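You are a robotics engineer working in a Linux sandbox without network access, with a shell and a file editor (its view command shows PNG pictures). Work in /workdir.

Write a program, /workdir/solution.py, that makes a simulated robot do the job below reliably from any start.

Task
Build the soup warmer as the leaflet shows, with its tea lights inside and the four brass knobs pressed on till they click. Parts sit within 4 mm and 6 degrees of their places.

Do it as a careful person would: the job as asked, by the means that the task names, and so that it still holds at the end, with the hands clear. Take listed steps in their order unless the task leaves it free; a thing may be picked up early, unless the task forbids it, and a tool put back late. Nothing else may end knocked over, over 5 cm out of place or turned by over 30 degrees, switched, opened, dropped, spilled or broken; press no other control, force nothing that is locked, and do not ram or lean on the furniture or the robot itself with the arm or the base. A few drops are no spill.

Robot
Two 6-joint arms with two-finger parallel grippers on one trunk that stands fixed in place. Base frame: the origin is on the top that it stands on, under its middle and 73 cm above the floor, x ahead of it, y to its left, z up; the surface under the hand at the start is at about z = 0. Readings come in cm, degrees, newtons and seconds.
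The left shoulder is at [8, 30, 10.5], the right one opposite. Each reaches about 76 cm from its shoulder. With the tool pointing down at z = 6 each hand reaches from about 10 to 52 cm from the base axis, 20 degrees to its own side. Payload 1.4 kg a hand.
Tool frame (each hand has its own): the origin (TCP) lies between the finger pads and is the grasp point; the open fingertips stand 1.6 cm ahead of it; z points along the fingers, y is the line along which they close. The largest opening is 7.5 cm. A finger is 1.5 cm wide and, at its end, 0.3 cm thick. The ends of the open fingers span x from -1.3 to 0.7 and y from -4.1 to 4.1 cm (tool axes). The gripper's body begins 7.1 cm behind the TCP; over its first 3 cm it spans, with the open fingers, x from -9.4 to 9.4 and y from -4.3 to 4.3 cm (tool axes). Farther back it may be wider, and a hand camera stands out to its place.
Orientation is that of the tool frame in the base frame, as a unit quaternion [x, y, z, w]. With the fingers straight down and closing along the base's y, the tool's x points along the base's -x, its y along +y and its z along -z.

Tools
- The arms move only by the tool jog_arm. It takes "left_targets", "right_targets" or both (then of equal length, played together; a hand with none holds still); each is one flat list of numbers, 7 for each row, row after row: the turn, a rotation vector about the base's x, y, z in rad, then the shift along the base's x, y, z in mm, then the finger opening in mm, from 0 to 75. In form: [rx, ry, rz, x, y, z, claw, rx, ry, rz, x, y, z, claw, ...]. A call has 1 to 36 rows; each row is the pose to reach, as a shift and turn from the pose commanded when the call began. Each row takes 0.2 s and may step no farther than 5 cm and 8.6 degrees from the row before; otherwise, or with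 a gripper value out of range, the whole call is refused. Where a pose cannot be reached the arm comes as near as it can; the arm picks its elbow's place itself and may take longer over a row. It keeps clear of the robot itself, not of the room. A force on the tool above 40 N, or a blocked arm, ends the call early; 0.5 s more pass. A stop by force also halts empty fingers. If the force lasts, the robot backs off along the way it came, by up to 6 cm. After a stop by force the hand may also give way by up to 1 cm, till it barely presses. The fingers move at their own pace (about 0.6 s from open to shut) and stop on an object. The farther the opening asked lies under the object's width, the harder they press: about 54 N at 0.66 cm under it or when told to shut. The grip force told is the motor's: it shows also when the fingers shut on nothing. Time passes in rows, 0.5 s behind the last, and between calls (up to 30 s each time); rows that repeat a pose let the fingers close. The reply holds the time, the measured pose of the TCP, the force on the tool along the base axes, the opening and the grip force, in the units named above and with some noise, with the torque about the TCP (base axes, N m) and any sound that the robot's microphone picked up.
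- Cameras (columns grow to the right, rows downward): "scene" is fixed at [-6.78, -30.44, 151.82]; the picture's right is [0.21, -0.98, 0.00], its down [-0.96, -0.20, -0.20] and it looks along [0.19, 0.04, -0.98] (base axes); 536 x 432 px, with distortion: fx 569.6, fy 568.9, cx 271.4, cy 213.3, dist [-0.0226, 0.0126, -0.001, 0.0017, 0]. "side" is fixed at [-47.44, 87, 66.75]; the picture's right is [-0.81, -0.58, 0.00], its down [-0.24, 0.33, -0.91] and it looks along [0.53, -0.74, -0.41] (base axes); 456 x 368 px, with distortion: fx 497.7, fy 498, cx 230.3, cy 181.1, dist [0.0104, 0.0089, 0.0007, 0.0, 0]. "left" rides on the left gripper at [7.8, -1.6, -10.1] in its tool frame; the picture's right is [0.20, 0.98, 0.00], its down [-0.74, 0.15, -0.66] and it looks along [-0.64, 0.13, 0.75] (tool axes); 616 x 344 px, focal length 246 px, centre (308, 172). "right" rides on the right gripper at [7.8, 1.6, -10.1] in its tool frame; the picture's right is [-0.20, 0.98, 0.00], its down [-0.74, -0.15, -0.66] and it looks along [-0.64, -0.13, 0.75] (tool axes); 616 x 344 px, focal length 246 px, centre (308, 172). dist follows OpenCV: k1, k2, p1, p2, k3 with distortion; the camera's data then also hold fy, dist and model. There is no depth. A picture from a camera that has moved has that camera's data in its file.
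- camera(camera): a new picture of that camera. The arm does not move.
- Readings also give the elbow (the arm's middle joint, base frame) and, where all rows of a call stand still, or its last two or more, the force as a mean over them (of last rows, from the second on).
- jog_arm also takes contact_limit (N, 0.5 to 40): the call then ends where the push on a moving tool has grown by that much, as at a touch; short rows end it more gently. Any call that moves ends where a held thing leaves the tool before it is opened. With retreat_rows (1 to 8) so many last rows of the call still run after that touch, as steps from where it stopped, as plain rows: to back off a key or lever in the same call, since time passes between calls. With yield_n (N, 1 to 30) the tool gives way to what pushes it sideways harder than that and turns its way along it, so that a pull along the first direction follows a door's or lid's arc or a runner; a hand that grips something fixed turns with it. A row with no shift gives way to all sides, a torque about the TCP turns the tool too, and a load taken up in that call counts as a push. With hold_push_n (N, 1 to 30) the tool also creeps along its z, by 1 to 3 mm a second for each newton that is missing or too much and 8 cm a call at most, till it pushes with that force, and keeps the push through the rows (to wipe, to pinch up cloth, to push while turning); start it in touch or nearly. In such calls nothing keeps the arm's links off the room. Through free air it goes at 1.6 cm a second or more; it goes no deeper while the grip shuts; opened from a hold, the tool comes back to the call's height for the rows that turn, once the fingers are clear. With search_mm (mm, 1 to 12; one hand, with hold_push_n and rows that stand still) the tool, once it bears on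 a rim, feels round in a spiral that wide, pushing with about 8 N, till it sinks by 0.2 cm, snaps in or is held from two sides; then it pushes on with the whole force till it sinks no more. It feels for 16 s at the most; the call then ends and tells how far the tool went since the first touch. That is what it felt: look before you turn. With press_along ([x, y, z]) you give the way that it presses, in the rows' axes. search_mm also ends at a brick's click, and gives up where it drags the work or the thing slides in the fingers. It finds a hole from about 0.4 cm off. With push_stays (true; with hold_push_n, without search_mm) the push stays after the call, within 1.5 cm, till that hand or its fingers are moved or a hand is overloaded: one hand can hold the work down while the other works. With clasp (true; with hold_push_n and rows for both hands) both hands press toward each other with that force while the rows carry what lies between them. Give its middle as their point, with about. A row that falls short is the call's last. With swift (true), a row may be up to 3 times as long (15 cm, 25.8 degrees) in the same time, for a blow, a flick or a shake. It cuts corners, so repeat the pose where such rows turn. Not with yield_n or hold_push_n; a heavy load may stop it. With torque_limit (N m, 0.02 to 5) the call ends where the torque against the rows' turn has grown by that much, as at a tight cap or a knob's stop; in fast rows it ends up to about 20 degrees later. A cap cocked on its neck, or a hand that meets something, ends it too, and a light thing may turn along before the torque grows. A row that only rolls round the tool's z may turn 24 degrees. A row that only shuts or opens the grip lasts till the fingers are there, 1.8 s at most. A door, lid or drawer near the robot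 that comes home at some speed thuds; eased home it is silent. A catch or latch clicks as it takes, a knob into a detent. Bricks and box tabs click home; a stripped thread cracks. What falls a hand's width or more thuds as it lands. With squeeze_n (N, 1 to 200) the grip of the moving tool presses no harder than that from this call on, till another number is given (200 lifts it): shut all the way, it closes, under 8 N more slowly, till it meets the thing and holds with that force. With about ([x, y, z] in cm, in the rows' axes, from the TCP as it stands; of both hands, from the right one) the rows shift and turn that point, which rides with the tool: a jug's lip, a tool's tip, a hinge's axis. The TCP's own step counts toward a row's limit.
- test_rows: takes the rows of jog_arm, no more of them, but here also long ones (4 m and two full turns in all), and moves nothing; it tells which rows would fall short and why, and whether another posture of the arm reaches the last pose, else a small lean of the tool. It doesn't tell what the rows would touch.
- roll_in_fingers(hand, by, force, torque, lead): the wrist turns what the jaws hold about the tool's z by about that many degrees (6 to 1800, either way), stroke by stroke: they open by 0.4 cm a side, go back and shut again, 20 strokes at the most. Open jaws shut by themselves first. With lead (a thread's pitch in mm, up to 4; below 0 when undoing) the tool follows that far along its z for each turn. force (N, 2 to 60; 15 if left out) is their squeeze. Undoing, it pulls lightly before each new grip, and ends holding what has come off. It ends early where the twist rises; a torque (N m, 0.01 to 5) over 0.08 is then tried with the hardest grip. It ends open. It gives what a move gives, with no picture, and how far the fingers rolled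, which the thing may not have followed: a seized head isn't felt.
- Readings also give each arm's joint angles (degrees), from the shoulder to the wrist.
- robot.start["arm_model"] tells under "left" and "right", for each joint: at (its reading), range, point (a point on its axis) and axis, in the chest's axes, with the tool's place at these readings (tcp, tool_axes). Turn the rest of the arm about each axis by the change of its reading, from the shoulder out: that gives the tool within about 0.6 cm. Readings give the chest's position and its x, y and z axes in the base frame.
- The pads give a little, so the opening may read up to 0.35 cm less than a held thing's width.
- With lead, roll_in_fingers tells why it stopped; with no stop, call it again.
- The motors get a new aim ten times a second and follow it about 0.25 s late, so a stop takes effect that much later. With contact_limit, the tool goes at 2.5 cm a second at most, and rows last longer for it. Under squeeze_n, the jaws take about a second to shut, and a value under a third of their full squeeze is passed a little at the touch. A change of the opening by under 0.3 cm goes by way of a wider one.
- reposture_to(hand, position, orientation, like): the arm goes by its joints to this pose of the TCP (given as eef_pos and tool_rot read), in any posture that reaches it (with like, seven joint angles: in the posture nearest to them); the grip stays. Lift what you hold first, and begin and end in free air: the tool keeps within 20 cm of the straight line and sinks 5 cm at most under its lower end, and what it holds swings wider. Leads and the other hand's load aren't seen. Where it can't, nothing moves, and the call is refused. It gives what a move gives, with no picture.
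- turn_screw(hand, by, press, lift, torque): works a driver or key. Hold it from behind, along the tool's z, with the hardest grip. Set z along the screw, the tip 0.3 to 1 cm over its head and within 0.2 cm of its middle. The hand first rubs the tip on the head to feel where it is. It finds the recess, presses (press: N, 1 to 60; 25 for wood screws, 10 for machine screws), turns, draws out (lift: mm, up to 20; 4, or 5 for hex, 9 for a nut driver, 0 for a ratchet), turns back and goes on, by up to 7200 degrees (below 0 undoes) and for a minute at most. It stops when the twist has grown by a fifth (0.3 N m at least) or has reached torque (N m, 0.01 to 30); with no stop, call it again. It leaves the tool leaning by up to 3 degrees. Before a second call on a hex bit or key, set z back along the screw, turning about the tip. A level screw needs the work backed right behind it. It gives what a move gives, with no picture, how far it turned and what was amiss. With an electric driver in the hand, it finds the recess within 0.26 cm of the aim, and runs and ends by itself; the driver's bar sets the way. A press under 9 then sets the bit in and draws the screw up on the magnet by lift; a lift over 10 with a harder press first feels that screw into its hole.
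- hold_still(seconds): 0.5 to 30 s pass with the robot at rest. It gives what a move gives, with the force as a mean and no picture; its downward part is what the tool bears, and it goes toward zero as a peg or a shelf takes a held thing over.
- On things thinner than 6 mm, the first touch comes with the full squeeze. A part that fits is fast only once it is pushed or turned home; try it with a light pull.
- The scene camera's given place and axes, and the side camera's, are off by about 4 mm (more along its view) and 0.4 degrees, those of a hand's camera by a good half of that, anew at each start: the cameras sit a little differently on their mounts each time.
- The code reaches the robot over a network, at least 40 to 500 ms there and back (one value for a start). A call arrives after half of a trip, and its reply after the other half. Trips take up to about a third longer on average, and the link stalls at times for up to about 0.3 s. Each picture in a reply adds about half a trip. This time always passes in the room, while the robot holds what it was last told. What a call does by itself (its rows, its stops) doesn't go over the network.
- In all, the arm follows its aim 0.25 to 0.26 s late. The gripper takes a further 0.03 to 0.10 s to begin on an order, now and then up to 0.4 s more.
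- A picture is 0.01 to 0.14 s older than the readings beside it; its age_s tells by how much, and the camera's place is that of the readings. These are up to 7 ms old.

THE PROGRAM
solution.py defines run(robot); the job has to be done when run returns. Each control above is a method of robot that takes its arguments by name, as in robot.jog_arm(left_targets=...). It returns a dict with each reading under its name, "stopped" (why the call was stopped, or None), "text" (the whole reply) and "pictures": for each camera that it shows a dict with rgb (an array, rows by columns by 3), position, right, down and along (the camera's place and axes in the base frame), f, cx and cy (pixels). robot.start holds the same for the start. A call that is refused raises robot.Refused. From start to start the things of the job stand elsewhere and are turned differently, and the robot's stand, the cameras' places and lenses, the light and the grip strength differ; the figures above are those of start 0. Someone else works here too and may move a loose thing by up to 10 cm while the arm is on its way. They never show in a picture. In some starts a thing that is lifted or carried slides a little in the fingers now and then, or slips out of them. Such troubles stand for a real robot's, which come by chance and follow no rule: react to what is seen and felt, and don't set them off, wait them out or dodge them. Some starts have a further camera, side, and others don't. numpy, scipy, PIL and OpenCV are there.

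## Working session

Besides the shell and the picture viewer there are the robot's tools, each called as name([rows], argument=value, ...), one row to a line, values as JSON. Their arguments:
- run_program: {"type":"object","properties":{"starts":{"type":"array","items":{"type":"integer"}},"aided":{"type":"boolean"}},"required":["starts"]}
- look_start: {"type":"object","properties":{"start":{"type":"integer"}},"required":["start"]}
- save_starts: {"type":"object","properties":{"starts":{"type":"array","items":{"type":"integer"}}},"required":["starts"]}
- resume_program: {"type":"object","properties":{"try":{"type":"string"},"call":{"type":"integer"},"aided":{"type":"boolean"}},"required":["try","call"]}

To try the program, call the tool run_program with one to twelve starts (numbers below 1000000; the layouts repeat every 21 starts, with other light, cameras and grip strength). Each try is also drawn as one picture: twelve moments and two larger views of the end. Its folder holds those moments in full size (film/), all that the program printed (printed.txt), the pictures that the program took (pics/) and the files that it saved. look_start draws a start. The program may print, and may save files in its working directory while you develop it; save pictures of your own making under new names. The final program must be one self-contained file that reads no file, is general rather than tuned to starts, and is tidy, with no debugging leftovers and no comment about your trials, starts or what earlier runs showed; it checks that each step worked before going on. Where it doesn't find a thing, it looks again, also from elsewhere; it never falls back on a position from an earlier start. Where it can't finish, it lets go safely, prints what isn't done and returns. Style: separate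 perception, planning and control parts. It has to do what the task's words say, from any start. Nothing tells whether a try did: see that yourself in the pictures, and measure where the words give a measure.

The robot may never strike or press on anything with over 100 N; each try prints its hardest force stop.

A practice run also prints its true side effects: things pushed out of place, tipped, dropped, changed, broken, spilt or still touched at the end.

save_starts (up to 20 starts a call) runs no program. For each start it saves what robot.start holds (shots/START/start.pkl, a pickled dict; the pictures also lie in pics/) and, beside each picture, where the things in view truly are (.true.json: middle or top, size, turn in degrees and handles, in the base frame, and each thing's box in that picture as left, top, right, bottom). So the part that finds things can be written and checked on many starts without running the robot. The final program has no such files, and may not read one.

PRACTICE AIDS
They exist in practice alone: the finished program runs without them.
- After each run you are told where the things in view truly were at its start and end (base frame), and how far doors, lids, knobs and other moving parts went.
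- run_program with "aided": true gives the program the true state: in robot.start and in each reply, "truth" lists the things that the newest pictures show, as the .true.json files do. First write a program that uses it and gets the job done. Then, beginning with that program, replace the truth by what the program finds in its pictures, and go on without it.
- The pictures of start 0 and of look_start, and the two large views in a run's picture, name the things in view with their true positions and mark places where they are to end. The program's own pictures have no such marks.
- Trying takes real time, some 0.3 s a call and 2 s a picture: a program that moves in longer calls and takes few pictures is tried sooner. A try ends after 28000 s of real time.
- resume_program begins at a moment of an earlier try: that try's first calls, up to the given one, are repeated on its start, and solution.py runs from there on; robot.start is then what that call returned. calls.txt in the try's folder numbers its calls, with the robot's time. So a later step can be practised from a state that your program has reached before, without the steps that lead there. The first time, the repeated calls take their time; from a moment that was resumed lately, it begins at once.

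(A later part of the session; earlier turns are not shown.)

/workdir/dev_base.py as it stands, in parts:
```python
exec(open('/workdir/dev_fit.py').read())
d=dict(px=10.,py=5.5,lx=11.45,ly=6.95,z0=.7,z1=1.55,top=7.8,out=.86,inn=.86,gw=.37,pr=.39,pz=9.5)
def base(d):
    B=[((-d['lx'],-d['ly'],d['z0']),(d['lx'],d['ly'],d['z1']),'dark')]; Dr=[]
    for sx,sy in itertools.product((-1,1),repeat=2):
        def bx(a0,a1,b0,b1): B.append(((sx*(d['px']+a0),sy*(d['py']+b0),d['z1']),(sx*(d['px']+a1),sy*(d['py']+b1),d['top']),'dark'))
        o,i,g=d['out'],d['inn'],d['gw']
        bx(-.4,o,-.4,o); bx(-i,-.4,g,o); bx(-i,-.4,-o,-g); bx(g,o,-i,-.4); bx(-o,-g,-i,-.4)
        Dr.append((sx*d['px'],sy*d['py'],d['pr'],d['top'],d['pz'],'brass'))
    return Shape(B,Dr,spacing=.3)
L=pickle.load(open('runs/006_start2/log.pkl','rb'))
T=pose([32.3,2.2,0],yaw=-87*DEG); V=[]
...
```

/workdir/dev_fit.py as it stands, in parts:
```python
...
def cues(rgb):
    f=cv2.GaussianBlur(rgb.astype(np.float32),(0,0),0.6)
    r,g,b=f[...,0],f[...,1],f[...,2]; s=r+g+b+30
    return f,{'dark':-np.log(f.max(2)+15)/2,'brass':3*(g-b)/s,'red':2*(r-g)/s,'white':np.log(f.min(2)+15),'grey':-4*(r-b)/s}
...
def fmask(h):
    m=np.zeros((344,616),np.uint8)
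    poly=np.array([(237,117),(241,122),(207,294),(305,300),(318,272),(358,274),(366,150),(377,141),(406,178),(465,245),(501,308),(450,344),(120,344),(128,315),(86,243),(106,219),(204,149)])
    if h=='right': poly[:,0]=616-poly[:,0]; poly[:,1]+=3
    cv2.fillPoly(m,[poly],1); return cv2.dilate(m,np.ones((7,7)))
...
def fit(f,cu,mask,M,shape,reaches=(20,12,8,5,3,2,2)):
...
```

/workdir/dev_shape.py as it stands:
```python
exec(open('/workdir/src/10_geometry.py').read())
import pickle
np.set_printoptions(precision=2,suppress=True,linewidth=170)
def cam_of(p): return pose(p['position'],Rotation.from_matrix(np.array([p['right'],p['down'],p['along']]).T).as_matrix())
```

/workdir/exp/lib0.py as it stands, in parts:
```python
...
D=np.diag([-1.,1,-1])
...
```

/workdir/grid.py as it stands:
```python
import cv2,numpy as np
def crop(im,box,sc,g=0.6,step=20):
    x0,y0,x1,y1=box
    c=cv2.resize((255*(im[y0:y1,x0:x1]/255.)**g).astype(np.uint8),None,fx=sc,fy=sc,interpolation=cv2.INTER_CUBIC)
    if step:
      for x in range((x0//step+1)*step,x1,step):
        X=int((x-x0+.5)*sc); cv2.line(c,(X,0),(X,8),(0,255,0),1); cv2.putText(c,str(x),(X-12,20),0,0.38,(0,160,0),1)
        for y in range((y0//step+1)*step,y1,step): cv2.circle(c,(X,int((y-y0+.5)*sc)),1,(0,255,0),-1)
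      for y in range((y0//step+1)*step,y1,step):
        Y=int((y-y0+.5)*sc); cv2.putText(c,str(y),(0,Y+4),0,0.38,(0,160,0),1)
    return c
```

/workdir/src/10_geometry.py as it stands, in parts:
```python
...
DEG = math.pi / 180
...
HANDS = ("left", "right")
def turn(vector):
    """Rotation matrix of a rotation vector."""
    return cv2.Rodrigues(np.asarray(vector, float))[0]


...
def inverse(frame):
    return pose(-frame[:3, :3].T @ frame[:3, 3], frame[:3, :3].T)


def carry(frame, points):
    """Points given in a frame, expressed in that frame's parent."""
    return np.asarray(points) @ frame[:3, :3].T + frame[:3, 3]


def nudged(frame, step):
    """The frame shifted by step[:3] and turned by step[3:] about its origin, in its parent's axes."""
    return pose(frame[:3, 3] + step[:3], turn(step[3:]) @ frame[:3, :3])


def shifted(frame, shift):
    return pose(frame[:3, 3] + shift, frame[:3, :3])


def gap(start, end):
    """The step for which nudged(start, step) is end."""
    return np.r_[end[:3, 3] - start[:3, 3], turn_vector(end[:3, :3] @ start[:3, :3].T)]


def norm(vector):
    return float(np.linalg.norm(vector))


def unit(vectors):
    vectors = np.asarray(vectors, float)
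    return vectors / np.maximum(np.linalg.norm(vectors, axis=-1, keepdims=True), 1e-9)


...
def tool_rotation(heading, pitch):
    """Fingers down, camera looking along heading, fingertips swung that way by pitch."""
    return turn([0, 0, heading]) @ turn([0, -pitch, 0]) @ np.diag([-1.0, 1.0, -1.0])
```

View /workdir/v/a.png

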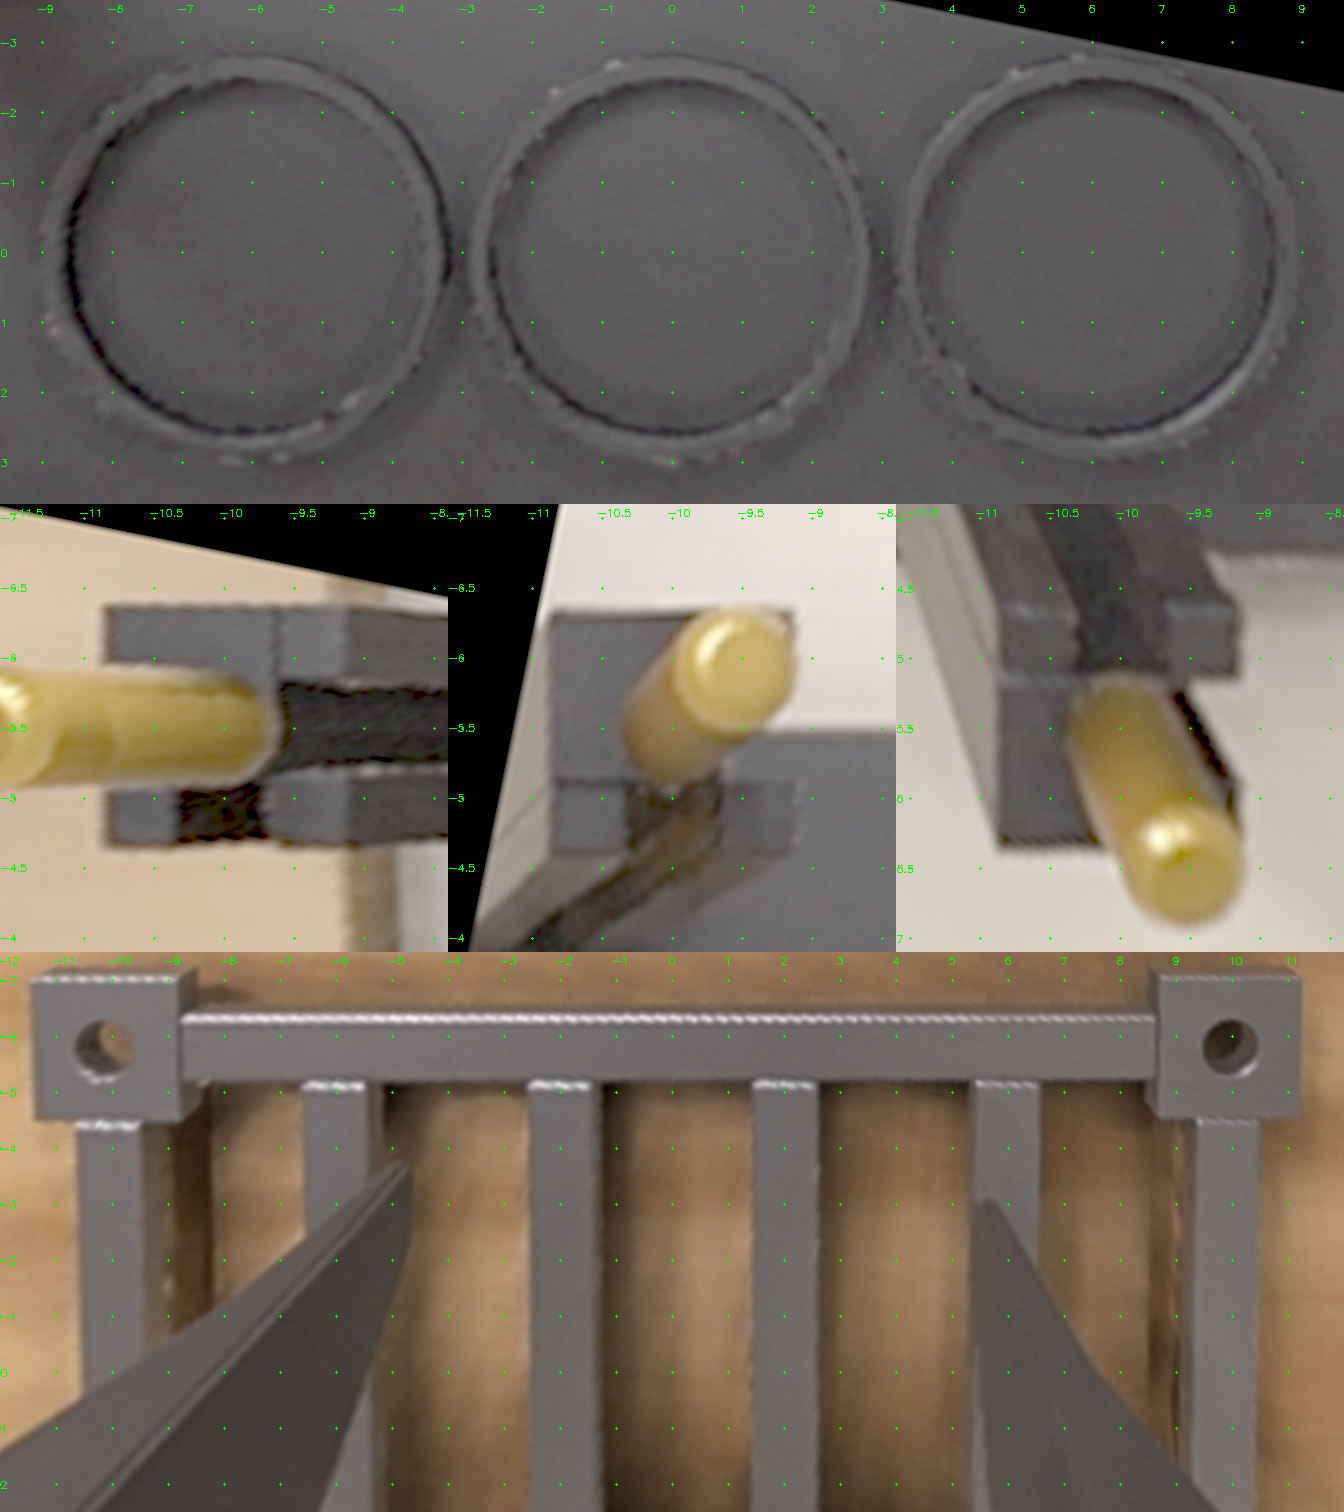

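```bash
cd /workdir; cat > src/50_kinematics.py <<'E'

# =====================================================================================
# PLANNING: kinematics, clearance, paths and grasps
# =====================================================================================

def axis_turns(axis, angles):
    """A stack of rotations about the x (0), y (1) or z (2) axis."""
    a, b = (axis + 1) % 3, (axis + 2) % 3
    out = np.zeros((len(angles), 3, 3))
    out[:, axis, axis] = 1
    out[:, a, a] = out[:, b, b] = np.cos(angles)
    out[:, b, a], out[:, a, b] = np.sin(angles), -np.sin(angles)
    return out


class Chain:
    """One arm: a swivel, three parallel joints, a side swing and a roll."""

    JOINTS = [0, 1, 3, 4, 5, 6]
    SQUARE = np.radians([0, 0, 90, 90, 90, 0])

    def __init__(self, model, chest):
        self.limits = np.radians(model["range"])[self.JOINTS]
        points, axes = np.array(model["point"])[self.JOINTS] + chest, unit(np.array(model["axis"])[self.JOINTS])
        tool = pose(np.array(model["tcp"]) + chest, Rotation.from_matrix(np.array(model["tool_axes"]).T).as_matrix())
        for i, change in enumerate(self.SQUARE - np.radians(model["at"])[self.JOINTS]):
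            move = pose(points[i], turn(axes[i] * change)) @ pose(-points[i])
            points[i + 1:], axes[i + 1:], tool = carry(move, points[i + 1:]), axes[i + 1:] @ move[:3, :3].T, move @ tool
        self.signs = np.sign([axes[0, 2], axes[1, 1], axes[2, 1], axes[3, 1], axes[4, 0], axes[5, 2]])
        self.foot = np.array([points[0, 0], points[0, 1], 0.0])
        hub = np.array([points[5, 0], points[5, 1], points[4, 2]])
        self.links = np.diff([self.foot, points[1], points[2], points[3], hub], axis=0) * (1, 0, 1)
        self.down = tool_rotation(0, 0)
        self.hub = self.down.T @ (hub - tool[:3, 3])

    def forward(self, joints):
        """Tool poses, and the places of shoulder, elbow, wrist and hub, for rows of joint angles."""
        angles = (np.atleast_2d(joints) - self.SQUARE) * self.signs
        swivel, pitches = axis_turns(2, angles[:, 0]), np.cumsum(angles[:, 1:4], axis=1)
        frames = [swivel] + [swivel @ axis_turns(1, pitches[:, i]) for i in range(3)]
        places = self.foot + np.cumsum([frame @ link for frame, link in zip(frames, self.links)], axis=0)
        tools = np.tile(np.eye(4), (len(angles), 1, 1))
        tools[:, :3, :3] = frames[3] @ axis_turns(0, angles[:, 4]) @ axis_turns(2, angles[:, 5]) @ self.down
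        tools[:, :3, 3] = places[3] - tools[:, :3, :3] @ self.hub
        return tools, places.transpose(1, 0, 2)

    def tool(self, joints):
        return self.forward(joints)[0][0]

    def solve(self, tools):
        """Joint angles for a stack of tool poses (not-a-number where the arm is too short)."""
        tools = np.reshape(tools, (-1, 4, 4))
        hub = tools[:, :3, 3] + tools[:, :3, :3] @ self.hub - self.foot
        swivel = np.arctan2(hub[:, 1], hub[:, 0])
        rest = axis_turns(2, -swivel) @ tools[:, :3, :3] @ self.down.T
        swing, total = -np.arcsin(np.clip(rest[:, 1, 2], -1, 1)), np.arctan2(rest[:, 0, 2], rest[:, 2, 2])
        roll = np.arctan2(rest[:, 1, 0], rest[:, 1, 1])
        riser, upper, fore, drop = self.links[:, 2] + 1j * self.links[:, 0]
        wrist = hub[:, 2] + 1j * np.hypot(hub[:, 0], hub[:, 1]) - riser - drop * np.exp(1j * total)
        cosine = (abs(wrist) ** 2 - abs(upper) ** 2 - abs(fore) ** 2) / (2 * abs(upper) * abs(fore))
        elbow = np.arccos(np.where(abs(cosine) < 1, cosine, np.nan)) - np.angle(fore / upper)
        shoulder = np.angle(wrist) - np.angle(upper + fore * np.exp(1j * elbow))
        return np.c_[swivel, shoulder, elbow, total - shoulder - elbow, swing, roll] * self.signs + self.SQUARE

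    def margin(self, joints):
        """How far each posture is from the nearest joint limit."""
        joints = np.atleast_2d(joints)
        return np.nan_to_num(np.minimum(joints - self.limits[:, 0], self.limits[:, 1] - joints).min(1), nan=-9.0)

    def jacobian(self, joints):
        """Tool step (shift, turn) for each radian of each joint."""
        tools = self.forward(joints + np.vstack([np.zeros(6), np.eye(6) * 1e-5]))[0]
        return np.array([gap(tools[0], tool) for tool in tools[1:]]).T / 1e-5

E
cat > exp/lib1.py <<'E'
import pickle,time
np.set_printoptions(precision=2,suppress=True,linewidth=160)
MOUNT={'left':pose([7.81,-1.62,-9.98],turn(np.radians([-34.39,-27.98,74.65]))),'right':pose([7.81,1.62,-10.14],turn(np.radians([-29.5,-36.28,96.78])))}
class Bot:
    def __init__(s,robot):
        s.r=robot; s.last=robot.start; s.grip={'left':75,'right':75}; s.log=[]
        s.ch={h:Chain(robot.start['arm_model'][h],np.array([0,0,10.5])) for h in HANDS}
    def pose(s,h): return pose(s.last[h+'_eef_pos'],Rotation.from_quat(s.last[h+'_tool_rot']).as_matrix())
    def q(s,h): return s.ch[h].solve(s.pose(h))[0]
    def rows(s,h,rows,**k):
        s.last=s.r.jog_arm(**{h+'_targets':[float(x) for r in rows for x in r]},**k)
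        for l in s.last['text'].split('\n'):
            if not any(l.startswith(x) for x in ('time','left_','right_','chest','left joints','right joints')): print('  |',l[:250])
        return s.last
    def path(s,h,Ts,**k):
        for i in range(0,len(Ts),36):
            T0=s.pose(h) if i==0 else Ts[i-1]
            s.rows(h,[np.r_[gap(T0,T)[3:],10*gap(T0,T)[:3],s.grip[h]] for T in Ts[i:i+36]],**k)
    def joints(s,h,*qs):
        q0=s.q(h); Ts=[]
        for q in qs:
            for n in range(1,200):
                t=s.ch[h].forward(q0+np.linspace(0,1,n+1)[:,None]*(q-q0))[0]; g=np.array([gap(a,b) for a,b in zip(t,t[1:])])
                if np.linalg.norm(g[:,:3],axis=1).max()<4.5 and np.linalg.norm(g[:,3:],axis=1).max()<8*DEG: break
            Ts+=list(t[1:]); q0=q
        s.path(h,Ts)
    def line(s,h,T,step=3,**k):
        T0=s.pose(h); g=gap(T0,T); n=max(1,int(np.ceil(max(norm(g[:3])/step,norm(g[3:])/.13))))
        s.path(h,[nudged(T0,g*i/n) for i in range(1,n+1)],**k)
    def high(s,h,q):
        T=s.ch[h].tool(q); r=np.clip(norm((T[:3,3]-s.ch[h].foot)[:2]),18,34)
        o=s.ch[h].solve(pose(s.ch[h].foot+[r,0,19],tool_rotation(0,20*DEG)))[0]; o[0]=q[0]; o[5]=q[5]; return o
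    def travel(s,h,T):
        q=s.ch[h].solve(T)[0]; s.joints(h,s.high(h,s.q(h)),s.high(h,q),q)
    def pic(s,c,**k):
        r=s.r.camera(camera=c); s.log.append({**s.last,**r,**k}); return r['pictures'][c]
    def save(s): pickle.dump((s.r.start,s.log),open('log.pkl','wb'))
PARK=np.radians([0,-35,115,80,90,0])
E
cat > exp/e2.py <<'E'
def run(robot):
    b=Bot(robot); t=time.time(); rng=np.random.default_rng(0)
    tr=robot.start['truth']; base=[x for x in tr if x['name']=='warmer base'][0]; c=np.array(base['centre'])
    for h in HANDS:
        b.line(h,pose(b.pose(h)[:3,3]+[-3,0,5],tool_rotation(0,15*DEG))) ; b.joints(h,PARK)
    b.pic('scene')
    h='left' if c[1]>0 else 'right'; ch=b.ch[h]; az=math.atan2(c[1]-ch.foot[1],c[0]-6)
    fr=[]
    for r_,z,pt in ((22,14,10),(36,13,5)):
        T=pose(ch.foot+[r_*math.cos(az),r_*math.sin(az),z],tool_rotation(az,pt*DEG)); b.travel(h,T)
        b.last=robot.reposture_to(hand=h,position=list(T[:3,3]),orientation=list(Rotation.from_matrix(T[:3,:3]).as_quat()))
        q0=ch.solve(T)[0]; qc=q0.copy(); fr.append((qc.copy(),b.q(h),b.last[h+'_force']))
        for i in range(28):
            qn=qc+rng.normal(size=6)*(.35 if i%7 else 1)*DEG-0.1*(qc-q0); g=gap(ch.tool(qc),ch.tool(qn)); qc=qn
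            b.rows(h,[np.r_[g[3:],10*g[:3],75]]); fr.append((qc.copy(),b.q(h),b.last[h+'_force']))
            if i%7==6:
                b.last=robot.hold_still(seconds=1); fr.append((qc.copy(),b.q(h),b.last[h+'_force']))
    pickle.dump(fr,open('fr.pkl','wb')); print('t',time.time()-t,b.last['time_s'])
    # base from many postures
    n=0; Q=[]
    while len(Q)<18 and n<20000:
        n+=1; hd=az+rng.uniform(-110,110)*DEG; R=tool_rotation(hd,rng.uniform(-10,35)*DEG)@turn([rng.uniform(-.3,.3),0,0]); C=pose((0,0,0),R)@MOUNT[h]
        d=C[:3,:3]@unit([rng.uniform(-.3,.3),-.3,1]); p=np.array([c[0],c[1],2])-d*rng.uniform(22,40)-C[:3,3]; T=pose(p,R); q=ch.solve(T)[0]
        cam=p+C[:3,3]
        if ch.margin(q)[0]>.05 and p[2]>14 and cam[2]>14 and 12<p[0]<38 and cam[0]<42 and norm(cam[:2])>12 and abs(p[1]-ch.foot[1])<36 and abs(cam[1]-ch.foot[1])<40 and cam[1]>c[1]-55: Q.append(q)
    Q.sort(key=lambda q:q[5])
    for q in Q: b.joints(h,q); b.pic(h,tag='base')
    b.joints(h,b.high(h,b.q(h)),PARK); print('t',time.time()-t,b.last['time_s'])
    # leaning and upturned things
    first=True
    for x in tr:
        if x['name'] in('brass corner knob','tea light','candle cup') and (x['tilt'] or (first and 'knob' in x['name'] and 14<x['centre'][0]<30 and x['centre'][2]>1.5)):
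            if not x['tilt']: first=False
            p=np.array(x['centre']); h='left' if p[1]>0 else 'right'; ch=b.ch[h]; az=math.atan2(p[1]-ch.foot[1],p[0]-6)
            near=norm((p-c)[:2])<19 or (p[0]>26 and abs(p[1]-c[1]+30)<20); k=0
            for hd,pt,up in ((0,0,5),(-50,0,5),(50,0,5),(0,20,4),(0,-15,6)):
                R=tool_rotation(az+hd*DEG,pt*DEG); T=pose(p+[0,0,11 if near else up],R); T[:3,3]-=R[:,0]*(4 if near else 0)*-1; q=ch.solve(T)[0]
                if ch.margin(q)[0]<.02: continue
                if k==0: b.travel(h,T)
                else: b.joints(h,q)
                k+=1; b.pic(h,tag=x)
            if k: b.line(h,shifted(b.pose(h),[0,0,3])); b.joints(h,b.high(h,b.q(h)),PARK)
    b.save(); print('t',time.time()-t,b.last['time_s'])
E
cat src/10_geometry.py src/50_kinematics.py exp/lib1.py exp/e2.py > solution.py
python3 - <<'E'
exec(open('solution.py').read())
d=pickle.load(open('shots/13/start.pkl','rb'))
for h in HANDS:
    c=Chain(d['arm_model'][h],np.array([0,0,10.5])); q=np.radians(d[h+'_joint angles'])[c.JOINTS]
    T=c.tool(q); print(T[:3,3],d[h+'_eef_pos'],Rotation.from_matrix(T[:3,:3]).as_quat(),d[h+'_tool_rot'],(c.solve(T)-q)/DEG); print(c.forward(PARK),c.hub)
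E
```

```text
[39.75 29.68 11.2 ] [39.72, 29.67, 11.19] [-0.    1.   -0.   -0.01] [-0.001, 1.0, -0.004, -0.01] [[ 0. -0.  0.  0.  0.  0.]]
(array([[[-0.94,  0.  ,  0.34, 20.02],
        [ 0.  ,  1.  ,  0.  , 30.  ],
        [-0.34,  0.  , -0.94, 18.2 ],
        [ 0.  ,  0.  ,  0.  ,  1.  ]]]), array([[[ 8.  , 30.  , 10.5 ],
        [-7.15, 30.  , 32.13],
        [15.94, 30.  , 42.29],
        [18.48, 30.  , 35.34]]])) [ -4.41   0.   -16.63]
[ 18.88 -62.99  11.79] [18.9, -63.0, 11.77] [ 0.    1.   -0.01  0.  ] [0.002, 1.0, -0.01, 0.002] [[0. 0. 0. 0. 0. 0.]]
(array([[[ -0.94,   0.  ,   0.34,  20.03],
        [  0.  ,   1.  ,   0.  , -30.  ],
        [ -0.34,   0.  ,  -0.94,  18.2 ],
        [  0.  ,   0.  ,   0.  ,   1.  ]]]), array([[[  8.  , -30.  ,  10.5 ],
        [ -7.14, -30.  ,  32.12],
        [ 15.95, -30.  ,  42.29],
        [ 18.47, -30.  ,  35.34]]])) [ -4.4    0.   -16.64]
```

run_program(starts=[1,8,7,4], aided=true)

```text
start 1: the program ran to its end; ended at 141 s after 124 calls; force stops 0; side effects: none; picture: runs/007_start1/film.png
truly, at the start (base frame, cm): warmer base middle [38.4, 20.1, 4.8], turned -90.0 degrees; candle cup middle [5.6, 59.8, 0.9], turned 49.0 degrees; tea light middle [12.4, 46.4, 0.9], turned 116.0 degrees; candle cup middle [14.5, 24.9, 0.9], turned -168.0 degrees; tea light middle [16.9, 67.9, 0.9], turned -2.0 degrees; candle cup middle [20.7, 49.3, 1.8], turned 124.0 degrees; tea light middle [18.7, 17.2, 0.9], turned 103.0 degrees; long flower tile middle [44.2, -10.5, 3.7], turned -90.0 degrees; long flower tile middle [38.8, -10.5, 3.7], turned -90.0 degrees; short flower tile middle [33.0, -3.7, 3.7], turned -90.0 degrees; short flower tile middle [33.0, -17.3, 3.7], turned -90.0 degrees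; warmer grate middle [39.0, 50.5, 2.4], turned -90.0 degrees; brass corner knob middle [44.1, 6.5, 0.9], turned -151.0 degrees; brass corner knob middle [57.9, -10.9, 0.9], turned -133.0 degrees; brass corner knob middle [7.9, -0.2, 0.9], turned 60.0 degrees; brass corner knob middle [32.2, -25.5, 1.3], turned 128.0 degrees
truly, at the end (base frame, cm): warmer base middle [38.4, 20.1, 4.8], turned -90.0 degrees; candle cup middle [5.6, 59.8, 0.9], turned 49.0 degrees; tea light middle [12.4, 46.4, 0.9], turned 116.0 degrees; candle cup middle [14.5, 24.9, 0.9], turned -168.0 degrees; tea light middle [16.9, 67.9, 0.9], turned -2.0 degrees; candle cup middle [20.7, 49.3, 1.8], turned 124.0 degrees; tea light middle [18.7, 17.2, 0.9], turned 103.0 degrees; long flower tile middle [44.2, -10.5, 3.7], turned -90.0 degrees; long flower tile middle [38.8, -10.5, 3.7], turned -90.0 degrees; short flower tile middle [33.0, -3.7, 3.7], turned -90.0 degrees; short flower tile middle [33.0, -17.3, 3.7], turned -90.0 degrees; warmer grate middle [39.0, 50.5, 2.4], turned -90.0 degrees; brass corner knob middle [44.1, 6.5, 0.9], turned -151.0 degrees; brass corner knob middle [57.9, -10.9, 0.9], turned -133.0 degrees; brass corner knob middle [7.9, -0.2, 0.9], turned 60.0 degrees; brass corner knob middle [32.2, -25.5, 1.3], turned 128.0 degrees
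t 81.09200263023376 80.2
t 130.23937916755676 120.4
t 151.9913318157196 141.1

start 8: the program ran to its end; ended at 169 s after 156 calls; force stops 0; side effects: none; picture: runs/007_start8/film.png
truly, at the start (base frame, cm): warmer base middle [34.3, -5.4, 4.8], turned -89.0 degrees; candle cup middle [19.7, 4.9, 0.9], turned -25.0 degrees; tea light middle [-0.3, 11.3, 0.9], turned 89.0 degrees; candle cup middle [19.6, 46.3, 0.9], turned 26.0 degrees; tea light middle [7.4, 10.3, 0.9], turned -64.0 degrees; candle cup middle [22.5, -11.2, 0.9], turned 74.0 degrees; tea light middle [39.1, 9.5, 0.9], turned -1.0 degrees; long flower tile middle [39.2, -35.5, 3.7], turned -90.0 degrees; long flower tile middle [33.8, -35.5, 3.7], turned -90.0 degrees; short flower tile middle [28.0, -28.7, 3.7], turned -90.0 degrees; short flower tile middle [28.0, -42.3, 3.7], turned -90.0 degrees; warmer grate middle [34.0, 25.5, 2.4], turned -90.0 degrees; brass corner knob middle [43.1, -34.4, 1.3], turned 131.0 degrees; brass corner knob middle [14.2, -24.6, 1.8], turned -140.0 degrees; brass corner knob middle [20.0, -52.9, 0.9], turned -24.0 degrees; brass corner knob middle [8.8, -43.3, 1.1], turned -93.0 degrees
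truly, at the end (base frame, cm): warmer base middle [34.3, -5.4, 4.8], turned -89.0 degrees; candle cup middle [19.7, 4.9, 0.9], turned -25.0 degrees; tea light middle [-0.3, 11.3, 0.9], turned 89.0 degrees; candle cup middle [19.6, 46.3, 0.9], turned 26.0 degrees; tea light middle [7.4, 10.3, 0.9], turned -64.0 degrees; candle cup middle [22.5, -11.2, 0.9], turned 74.0 degrees; tea light middle [39.1, 9.5, 0.9], turned -1.0 degrees; long flower tile middle [39.2, -35.5, 3.7], turned -90.0 degrees; long flower tile middle [33.8, -35.5, 3.7], turned -90.0 degrees; short flower tile middle [28.0, -28.7, 3.7], turned -90.0 degrees; short flower tile middle [28.0, -42.3, 3.7], turned -90.0 degrees; warmer grate middle [34.0, 25.5, 2.4], turned -90.0 degrees; brass corner knob middle [43.1, -34.4, 1.3], turned 131.0 degrees; brass corner knob middle [14.2, -24.6, 1.8], turned -140.0 degrees; brass corner knob middle [20.0, -52.9, 0.9], turned -24.0 degrees; brass corner knob middle [8.8, -43.3, 1.1], turned -93.0 degrees
t 77.51503872871399 75.6
t 122.77477979660034 110.1
  | right hand out of reach, approached as far as the arm can: row 10 (row 10: the arm would meet the robot's body; short by 2.9 cm and 4.0 degrees)
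  | right hand out of reach, approached as far as the arm can: row 7 (row 7: the arm would meet the robot's body; short by 0.5 cm and 8.0 degrees)
  | right hand out of reach, approached as far as the arm can: row 4 (row 4: the arm would meet the robot's body; short by 0.1 cm and 5.0 degrees)
  | right hand out of reach, approached as far as the arm can: row 1 (row 1: the arm would meet the robot's body; short by 0.3 cm and 6.0 degrees)
  | right hand out of reach, approached as far as the arm can: row 1 (row 1: the arm would meet the robot's body; short by 0.4 cm and 8.0 degrees)
  | right hand out of reach, approached as far as the arm can: row 5 (row 5: the arm would meet the robot's body; short by 0.1 cm and 7.0 degrees)
  | right hand out of reach, approached as far as the arm can: row 3 (row 3: the arm would meet the robot's body; short by 0.1 cm and 4.0 degrees)
  | right hand out of reach, approached as far as the arm can: row 1 (row 1: the arm would meet the robot's body; short by 0.3 cm and 7.0 degrees)
t 186.92714977264404 169.1

start 7: the program ran to its end; ended at 130 s after 132 calls; force stops 0; side effects: none; picture: runs/007_start7/film.png
truly, at the start (base frame, cm): warmer base middle [28.6, -13.9, 4.8], turned -82.0 degrees; candle cup middle [31.4, 35.8, 0.9], turned -33.0 degrees; tea light middle [15.0, -11.3, 0.9], turned -33.0 degrees; candle cup middle [5.1, -9.6, 0.9], turned -91.0 degrees; tea light middle [22.9, 30.5, 1.4], turned -19.0 degrees; candle cup middle [16.2, 5.0, 1.8], turned -120.0 degrees; tea light middle [4.4, 14.2, 0.9], turned 91.0 degrees; long flower tile middle [39.2, -45.5, 3.7], turned -90.0 degrees; long flower tile middle [33.8, -45.5, 3.7], turned -90.0 degrees; short flower tile middle [28.0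, -38.7, 3.7], turned -90.0 degrees; short flower tile middle [28.0, -52.3, 3.7], turned -90.0 degrees; warmer grate middle [34.0, 15.5, 2.4], turned -90.0 degrees; brass corner knob middle [26.9, -66.9, 0.9], turned 173.0 degrees; brass corner knob middle [13.0, -22.5, 0.9], turned -56.0 degrees; brass corner knob middle [34.2, -26.5, 1.1], turned -175.0 degrees; brass corner knob middle [13.2, -60.6, 0.9], turned 179.0 degrees
truly, at the end (base frame, cm): warmer base middle [28.6, -13.9, 4.8], turned -82.0 degrees; candle cup middle [31.4, 35.8, 0.9], turned -33.0 degrees; tea light middle [15.0, -11.3, 0.9], turned -33.0 degrees; candle cup middle [5.1, -9.6, 0.9], turned -91.0 degrees; tea light middle [22.9, 30.5, 1.4], turned -19.0 degrees; candle cup middle [16.2, 5.0, 1.8], turned -120.0 degrees; tea light middle [4.4, 14.2, 0.9], turned 91.0 degrees; long flower tile middle [39.2, -45.5, 3.7], turned -90.0 degrees; long flower tile middle [33.8, -45.5, 3.7], turned -90.0 degrees; short flower tile middle [28.0, -38.7, 3.7], turned -90.0 degrees; short flower tile middle [28.0, -52.3, 3.7], turned -90.0 degrees; warmer grate middle [34.0, 15.5, 2.4], turned -90.0 degrees; brass corner knob middle [26.9, -66.9, 0.9], turned 173.0 degrees; brass corner knob middle [13.0, -22.5, 0.9], turned -56.0 degrees; brass corner knob middle [34.2, -26.5, 1.1], turned -175.0 degrees; brass corner knob middle [13.2, -60.6, 0.9], turned 179.0 degrees
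t 75.42729115486145 70.9
t 120.61780118942261 104.1
  | left hand out of reach, approached as far as the arm can: row 6 (row 6: the arm would meet the robot's body; short by 0.1 cm and 3.0 degrees)
t 150.24176216125488 130.1

start 4: the program ran to its end; ended at 207 s after 164 calls; force stops 0; side effects: none; picture: runs/007_start4/film.png
truly, at the start (base frame, cm): warmer base middle [33.0, -10.0, 4.8], turned -90.0 degrees; candle cup middle [12.5, 18.0, 0.9], turned -144.0 degrees; tea light middle [22.6, 20.2, 1.8], turned 139.0 degrees; candle cup middle [20.6, 1.5, 0.9], turned -36.0 degrees; tea light middle [35.0, 36.1, 1.3], turned -57.0 degrees; candle cup middle [25.1, 29.4, 1.8], turned 42.0 degrees; tea light middle [30.8, 5.0, 1.3], turned 90.0 degrees; long flower tile middle [44.2, -40.5, 3.7], turned -90.0 degrees; long flower tile middle [38.8, -40.5, 3.7], turned -90.0 degrees; short flower tile middle [33.0, -33.7, 3.7], turned -90.0 degrees; short flower tile middle [33.0, -47.3, 3.7], turned -90.0 degrees; warmer grate middle [39.0, 20.5, 2.4], turned -90.0 degrees; brass corner knob middle [14.4, -11.6, 0.9], turned -64.0 degrees; brass corner knob middle [15.1, -53.4, 0.9], turned -102.0 degrees; brass corner knob middle [32.3, -55.5, 1.3], turned 118.0 degrees; brass corner knob middle [42.0, -25.5, 1.3], turned -54.0 degrees
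truly, at the end (base frame, cm): warmer base middle [33.0, -10.0, 4.8], turned -90.0 degrees; candle cup middle [12.5, 18.0, 0.9], turned -144.0 degrees; tea light middle [22.6, 20.2, 1.8], turned 139.0 degrees; candle cup middle [20.6, 1.5, 0.9], turned -36.0 degrees; tea light middle [35.0, 36.1, 1.3], turned -57.0 degrees; candle cup middle [25.1, 29.4, 1.8], turned 42.0 degrees; tea light middle [30.8, 5.0, 1.3], turned 90.0 degrees; long flower tile middle [44.2, -40.5, 3.7], turned -90.0 degrees; long flower tile middle [38.8, -40.5, 3.7], turned -90.0 degrees; short flower tile middle [33.0, -33.7, 3.7], turned -90.0 degrees; short flower tile middle [33.0, -47.3, 3.7], turned -90.0 degrees; warmer grate middle [39.0, 20.5, 2.4], turned -90.0 degrees; brass corner knob middle [14.4, -11.6, 0.9], turned -64.0 degrees; brass corner knob middle [15.1, -53.4, 0.9], turned -102.0 degrees; brass corner knob middle [32.3, -55.5, 1.3], turned 118.0 degrees; brass corner knob middle [42.0, -25.5, 1.3], turned -54.0 degrees
t 81.86224126815796 82.7
t 129.98125290870667 124.4
  | left hand out of reach, approached as far as the arm can: row 1 (row 1: joint 4 at its end (1 is at the shoulder); short by 0.4 cm and 0.0 degrees)
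t 217.45335412025452 207.3
```

```bash
cd /workdir/runs; for d in $(ls -d */ | tail -4); do echo $d; tail -8 $d/printed.txt | cut -c1-200; done
```

```text
007_start1/
t 81.09200263023376 80.2
t 130.23937916755676 120.4
t 151.9913318157196 141.1
007_start4/
t 81.86224126815796 82.7
t 129.98125290870667 124.4
  | left hand out of reach, approached as far as the arm can: row 1 (row 1: joint 4 at its end (1 is at the shoulder); short by 0.4 cm and 0.0 degrees)
t 217.45335412025452 207.3
007_start7/
t 75.42729115486145 70.9
t 120.61780118942261 104.1
  | left hand out of reach, approached as far as the arm can: row 6 (row 6: the arm would meet the robot's body; short by 0.1 cm and 3.0 degrees)
t 150.24176216125488 130.1
007_start8/
  | right hand out of reach, approached as far as the arm can: row 7 (row 7: the arm would meet the robot's body; short by 0.5 cm and 8.0 degrees)
  | right hand out of reach, approached as far as the arm can: row 4 (row 4: the arm would meet the robot's body; short by 0.1 cm and 5.0 degrees)
  | right hand out of reach, approached as far as the arm can: row 1 (row 1: the arm would meet the robot's body; short by 0.3 cm and 6.0 degrees)
  | right hand out of reach, approached as far as the arm can: row 1 (row 1: the arm would meet the robot's body; short by 0.4 cm and 8.0 degrees)
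  | right hand out of reach, approached as far as the arm can: row 5 (row 5: the arm would meet the robot's body; short by 0.1 cm and 7.0 degrees)
  | right hand out of reach, approached as far as the arm can: row 3 (row 3: the arm would meet the robot's body; short by 0.1 cm and 4.0 degrees)
  | right hand out of reach, approached as far as the arm can: row 1 (row 1: the arm would meet the robot's body; short by 0.3 cm and 7.0 degrees)
t 186.92714977264404 169.1
```

```bash
cd /workdir; cat > dev_fr.py <<'E'
exec(open('/workdir/dev_shape.py').read())
W,H=1500,150; img=np.full((H*6,W,3),255,np.uint8)
for k,s in enumerate((1,8,7,4)):
    fr=pickle.load(open(f'runs/007_start{s}/fr.pkl','rb')); qc=np.array([f[0] for f in fr])/DEG; qm=np.array([f[1] for f in fr])/DEG
    for seg in (0,1):
        a=qc[seg*33:seg*33+33]; m=qm[seg*33:seg*33+33]; e=a-m; out=[]
        for j in range(6):
            best=None
            for dl in np.arange(0,.8,.01):
                x=m[0,j]; off=(e[:,j].max()+e[:,j].min())/2; pred=[]
                for off in (off-.04,off,off+.04):
                  r=[np.clip(m[i-1,j],a[i,j]-off-dl,a[i,j]-off+dl)-m[i,j] for i in range(1,33)]
                  c=np.sqrt(np.mean(np.square(r)))
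                  if best is None or c<best[0]: best=(c,dl,off)
            out.append('%.2f/%+.2f/%.2f'%(best[1],best[2],best[0]))
            if k<2:
              for i in range(1,33):
                cv2.circle(img,(int((k*2+seg)*375+187+(a[i,j]-m[i-1,j])*90),int(j*H+75-(m[i,j]-m[i-1,j])*60)),2,(0,0,255) if i%8==0 else (0,0,0),-1)
              cv2.line(img,((k*2+seg)*375,j*H+75),((k*2+seg)*375+370,j*H+75),(200,200,200)); cv2.line(img,((k*2+seg)*375+187,j*H),((k*2+seg)*375+187,j*H+145),(200,200,200))
        print(s,seg,' '.join(out))
cv2.imwrite('v/a.png',img)
E
python3 dev_fr.py
cat > dev_cal.py <<'E'
exec(open('/workdir/dev_fit.py').read()); exec(open('src/50_kinematics.py').read())
t=open('dev_base.py').read(); exec(t[t.index('def base'):t.index('L=pickle')])
d=dict(px=10.,py=5.5,lx=11.43,ly=6.93,z0=.77,z1=1.66,top=7.8,out=.86,inn=.86,gw=.35,pr=.39,pz=9.51); S=base(d); out={}
for s in (1,8,7,4):
    st,L=pickle.load(open(f'runs/007_start{s}/log.pkl','rb')); b=[x for x in st['truth'] if x['name']=='warmer base'][0]; T=pose(b['centre'][:2]+[0],yaw=b['yaw']*DEG); D=[]
    for l in L:
        if l.get('tag')!='base': continue
        h=list(l['pictures'])[0]; p=l['pictures'][h]; f,cu=cues(p['rgb'])
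        M,a,r=fit(f,cu,fmask(h),inverse(cam_of(p))@T,S,(30,20,12,8,5,3,2,2))
        if a>.6 and r<.3: D.append((cam_of(p),M))
    print(s,len(D)); out[s]=(h,st['arm_model'][h],T,D)
pickle.dump(out,open('v/cal.pkl','wb'))
E
python3 dev_cal.py
```

```text
1 0 0.14/-0.08/0.13 0.19/+0.01/0.12 0.19/-0.03/0.12 0.21/-0.06/0.11 0.11/-0.11/0.14 0.08/-0.03/0.16
1 1 0.11/-0.02/0.09 0.38/-0.11/0.11 0.17/-0.06/0.18 0.33/+0.15/0.18 0.23/-0.03/0.11 0.06/-0.02/0.10
8 0 0.18/-0.04/0.12 0.30/+0.01/0.12 0.21/-0.18/0.13 0.22/-0.03/0.13 0.16/-0.08/0.17 0.18/-0.15/0.14
8 1 0.12/+0.02/0.10 0.31/+0.02/0.15 0.35/-0.08/0.23 0.14/-0.04/0.14 0.28/-0.06/0.16 0.05/-0.01/0.12
7 0 0.13/-0.07/0.16 0.20/+0.04/0.14 0.15/-0.09/0.11 0.16/+0.01/0.13 0.20/-0.14/0.11 0.06/-0.06/0.13
7 1 0.12/-0.01/0.11 0.33/-0.07/0.13 0.08/+0.09/0.24 0.17/-0.11/0.20 0.23/-0.01/0.12 0.06/-0.04/0.12
4 0 0.14/-0.08/0.15 0.19/-0.04/0.13 0.18/-0.07/0.11 0.36/+0.13/0.10 0.20/-0.05/0.12 0.16/+0.05/0.17
4 1 0.07/+0.02/0.10 0.42/-0.22/0.12 0.17/+0.23/0.22 0.22/-0.17/0.15 0.19/-0.05/0.14 0.12/+0.06/0.11
1 18
8 18
7 18
4 18
```

View /workdir/v/a.png

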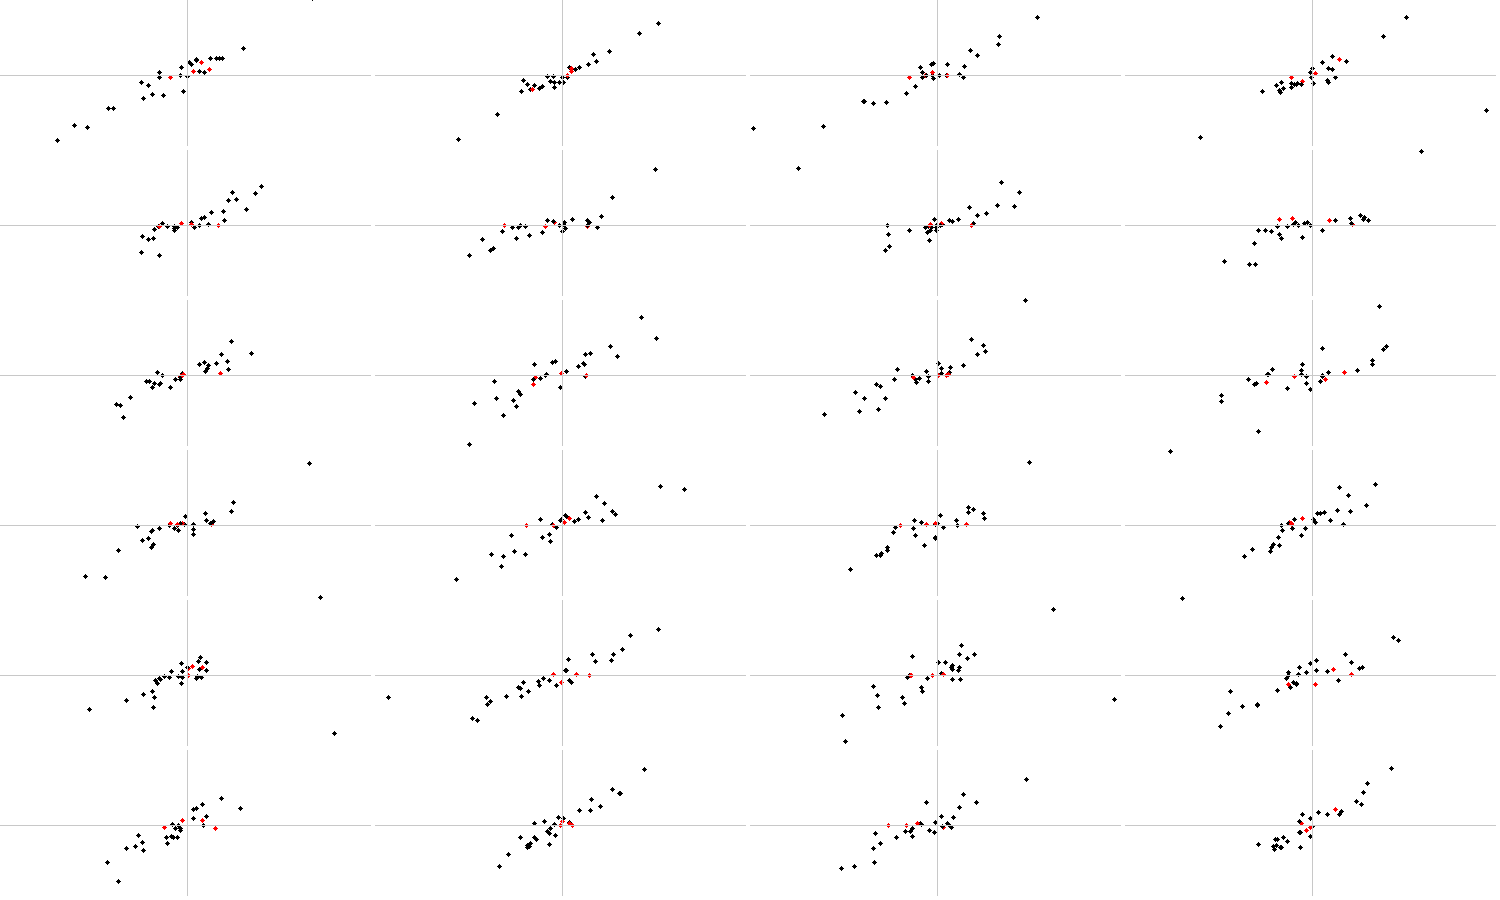

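```bash
cd /workdir; cat > dev_cal2.py <<'E'
exec(open('/workdir/dev_fit.py').read()); exec(open('src/50_kinematics.py').read())
out=pickle.load(open('v/cal.pkl','rb'))
def grav(ch,q):
    T,pl=ch.forward(q); T=T[0]; pl=pl[0]; J=ch.jacobian(q); ax=J[3:].T
    com=carry(T,[-4,0,-11]); pts=[ch.foot,pl[0],pl[1],pl[2],pl[3],pl[3]]
    ms=[((pl[0]+pl[1])/2,1.4,1),((pl[1]+pl[2])/2,1.0,2),(pl[3],.45,3),(com,1.0,5)]
    return np.array([sum(np.cross(p-pts[j],[0,0,-9.81*m])@ax[j]/100 for p,m,k in ms if k>=j) for j in range(6)])
for s,(h,model,T,D) in out.items():
    ch=Chain(model,np.array([0,0,10.5])); Q=[ch.solve(C@inverse(MOUNT[h]))[0] for C,M in D]; G=[grav(ch,q) for q in Q]
    print('start',s,h)
    def build(x,q,g,mode):
        dq=x[3:9].copy()
        if 'f' in mode: dq[1:5]+=x[15:19]*g[1:5]*.1
        if 'b' in mode: dq[3:6]+=x[19:22]*np.tanh(g[3:6]/.05)
        Tt=ch.tool(q+dq*DEG)
        if 'w' in mode: Tt=pose(x[22:25]*.1+ch.foot,turn(np.r_[x[25:27]*DEG,0]))@pose(-ch.foot)@Tt
        if 'r' in mode: Tt=Tt@pose((0,0,0),turn(x[12:15]*DEG))
        return Tt@pose(x[9:12]*.1)@MOUNT[h]
    for mode in ('','r','rf','rfb','rfbw'):
        def res(x):
            B=nudged(T,np.r_[x[0]*.1,x[1]*.1,0,0,0,x[2]*DEG]); r=[]
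            for q,g,(C,M) in zip(Q,G,D):
                e=gap(build(x,q,g,mode)@M,B); r+=list(e[:3]*10)+list(e[3:]/DEG*3)
            return np.r_[r,x[:3]/.4,x[3:]/5]
        o=least_squares(res,np.zeros(27),loss='soft_l1'); x=o.x; r=o.fun[:6*len(D)].reshape(-1,6)
        print(' ',mode.ljust(4),'rms mm',np.sqrt((r[:,:3]**2).mean(0)),'deg',np.sqrt((r[:,3:]**2).mean(0))/3,'dq',x[3:9],'t',x[9:12],*(['r',x[12:15]] if 'r' in mode else []),*(['f',x[15:19]] if mode=='rfb' else []),*(['b',x[19:22]] if mode=='rfb' else []),*(['w',x[22:27]] if 'w' in mode else []))
E
python3 dev_cal2.py
```

```text
start 1 left
       rms mm [0.63 0.82 0.44] deg [0.19 0.13 0.12] dq [-0.54  0.12 -0.26  0.9  -0.07  2.04] t [ 0.56  1.67 -0.77]
  r    rms mm [0.61 0.74 0.42] deg [0.13 0.12 0.13] dq [-0.62  0.2  -0.35  0.96 -0.17  0.96] t [ 0.93  0.26 -0.68] r [-0.18 -0.12 -1.15]
  rf   rms mm [0.38 0.79 0.38] deg [0.14 0.1  0.13] dq [-0.66  0.21 -1.09  1.05 -0.2   0.98] t [0.95 0.18 0.05] r [-0.19 -0.14 -1.11]
  rfb  rms mm [0.39 0.75 0.38] deg [0.12 0.11 0.09] dq [-0.64  0.23 -1.44  1.19 -0.2   0.99] t [1.05 0.19 0.68] r [-0.2  -0.15 -1.13] f [ 0.04  1.42  1.76 -2.12] b [0.04 0.06 0.77]
  rfbw rms mm [0.31 0.51 0.2 ] deg [0.08 0.09 0.08] dq [-0.38  0.12 -0.9   0.96 -0.39  1.05] t [ 0.8   0.33 -0.08] r [-0.15 -0.11 -1.31] w [ 3.85  1.25  0.18  0.1  -0.6 ]
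start 8 right
       rms mm [0.74 1.32 0.61] deg [0.19 0.11 0.12] dq [-0.31 -0.06  0.26  0.33  0.56 -1.38] t [ 1.3   1.1  -0.58]
  r    rms mm [0.76 1.25 0.59] deg [0.18 0.11 0.12] dq [-0.35  0.03  0.17  0.42  0.51 -0.42] t [ 1.61  0.7  -0.62] r [ 0.11 -0.12 -0.95]
  rf   rms mm [0.76 1.19 0.35] deg [0.18 0.13 0.12] dq [-0.36  0.19 -1.49  0.66  0.49 -0.45] t [1.81 0.62 0.6 ] r [ 0.15 -0.13 -0.91]
  rfb  rms mm [0.59 1.04 0.34] deg [0.18 0.13 0.12] dq [-0.34  0.14 -2.15  0.64  0.47 -0.5 ] t [1.89 0.47 2.39] r [ 0.15 -0.12 -0.84] f [-0.07  3.02  1.36 -6.11] b [0.44 0.17 0.15]
  rfbw rms mm [0.43 0.48 0.26] deg [0.08 0.04 0.11] dq [-0.37 -0.33 -0.26  0.48  0.29 -0.54] t [ 1.69 -0.02 -1.03] r [ 0.   -0.08 -0.52] w [ 4.9   3.55 -2.05  0.08 -0.81]
start 7 right
       rms mm [0.88 0.87 0.62] deg [0.2  0.19 0.13] dq [-0.38 -0.56  1.27 -0.94  0.22  1.93] t [ 3.27  3.13 -4.31]
  r    rms mm [0.88 0.81 0.56] deg [0.21 0.14 0.15] dq [-0.45 -0.43  1.15 -0.85  0.15  2.1 ] t [ 3.69  3.29 -4.18] r [ 0.13 -0.15 -0.17]
  rf   rms mm [0.54 0.5  0.46] deg [0.18 0.1  0.15] dq [-0.53 -0.67 -0.05 -0.51  0.12  1.9 ] t [ 3.49  3.08 -1.87] r [ 0.12 -0.11 -0.23]
  rfb  rms mm [0.4  0.43 0.45] deg [0.19 0.09 0.15] dq [-0.53 -0.7  -0.18 -0.44  0.12  1.94] t [ 3.52  3.13 -1.37] r [ 0.11 -0.11 -0.22] f [0.55 1.56 4.02 0.  ] b [0.14 0.03 0.01]
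  rfbw rms mm [0.28 0.34 0.34] deg [0.12 0.07 0.11] dq [-0.49  0.   -0.69 -0.08 -0.23  2.03] t [ 3.57  2.75 -1.63] r [ 0.08 -0.12  0.02] w [ 2.17 -0.6  -1.91 -0.05 -0.84]
start 4 right
       rms mm [1.24 1.58 0.85] deg [0.25 0.24 0.14] dq [-0.79  0.43  0.23  4.4  -0.13 -1.35] t [-0.15  0.69  2.66]
  r    rms mm [1.22 1.49 0.81] deg [0.2  0.21 0.15] dq [-0.7   0.52  0.24  4.44 -0.1  -0.57] t [0.49 0.27 2.31] r [ 0.05 -0.22 -0.77]
  rf   rms mm [1.   1.52 0.64] deg [0.22 0.22 0.15] dq [-0.91  1.1  -3.32  4.89 -0.06 -0.75] t [ 0.51 -0.01  5.04] r [ 0.03 -0.25 -0.73]
  rfb  rms mm [0.79 1.33 0.63] deg [0.28 0.2  0.15] dq [-1.02  1.11 -3.91  5.15 -0.12 -0.67] t [0.57 0.16 7.17] r [ 0.04 -0.25 -0.79] f [-0.46  5.35  0.33 -4.79] b [0.3  0.15 0.35]
  rfbw rms mm [0.61 0.49 0.35] deg [0.07 0.11 0.14] dq [-0.32 -0.17 -0.57  4.83 -0.49 -0.59] t [ 0.34 -0.18  0.02] r [-0.08 -0.21 -0.45] w [21.75 -0.18 -4.4  -0.38 -0.63]
```

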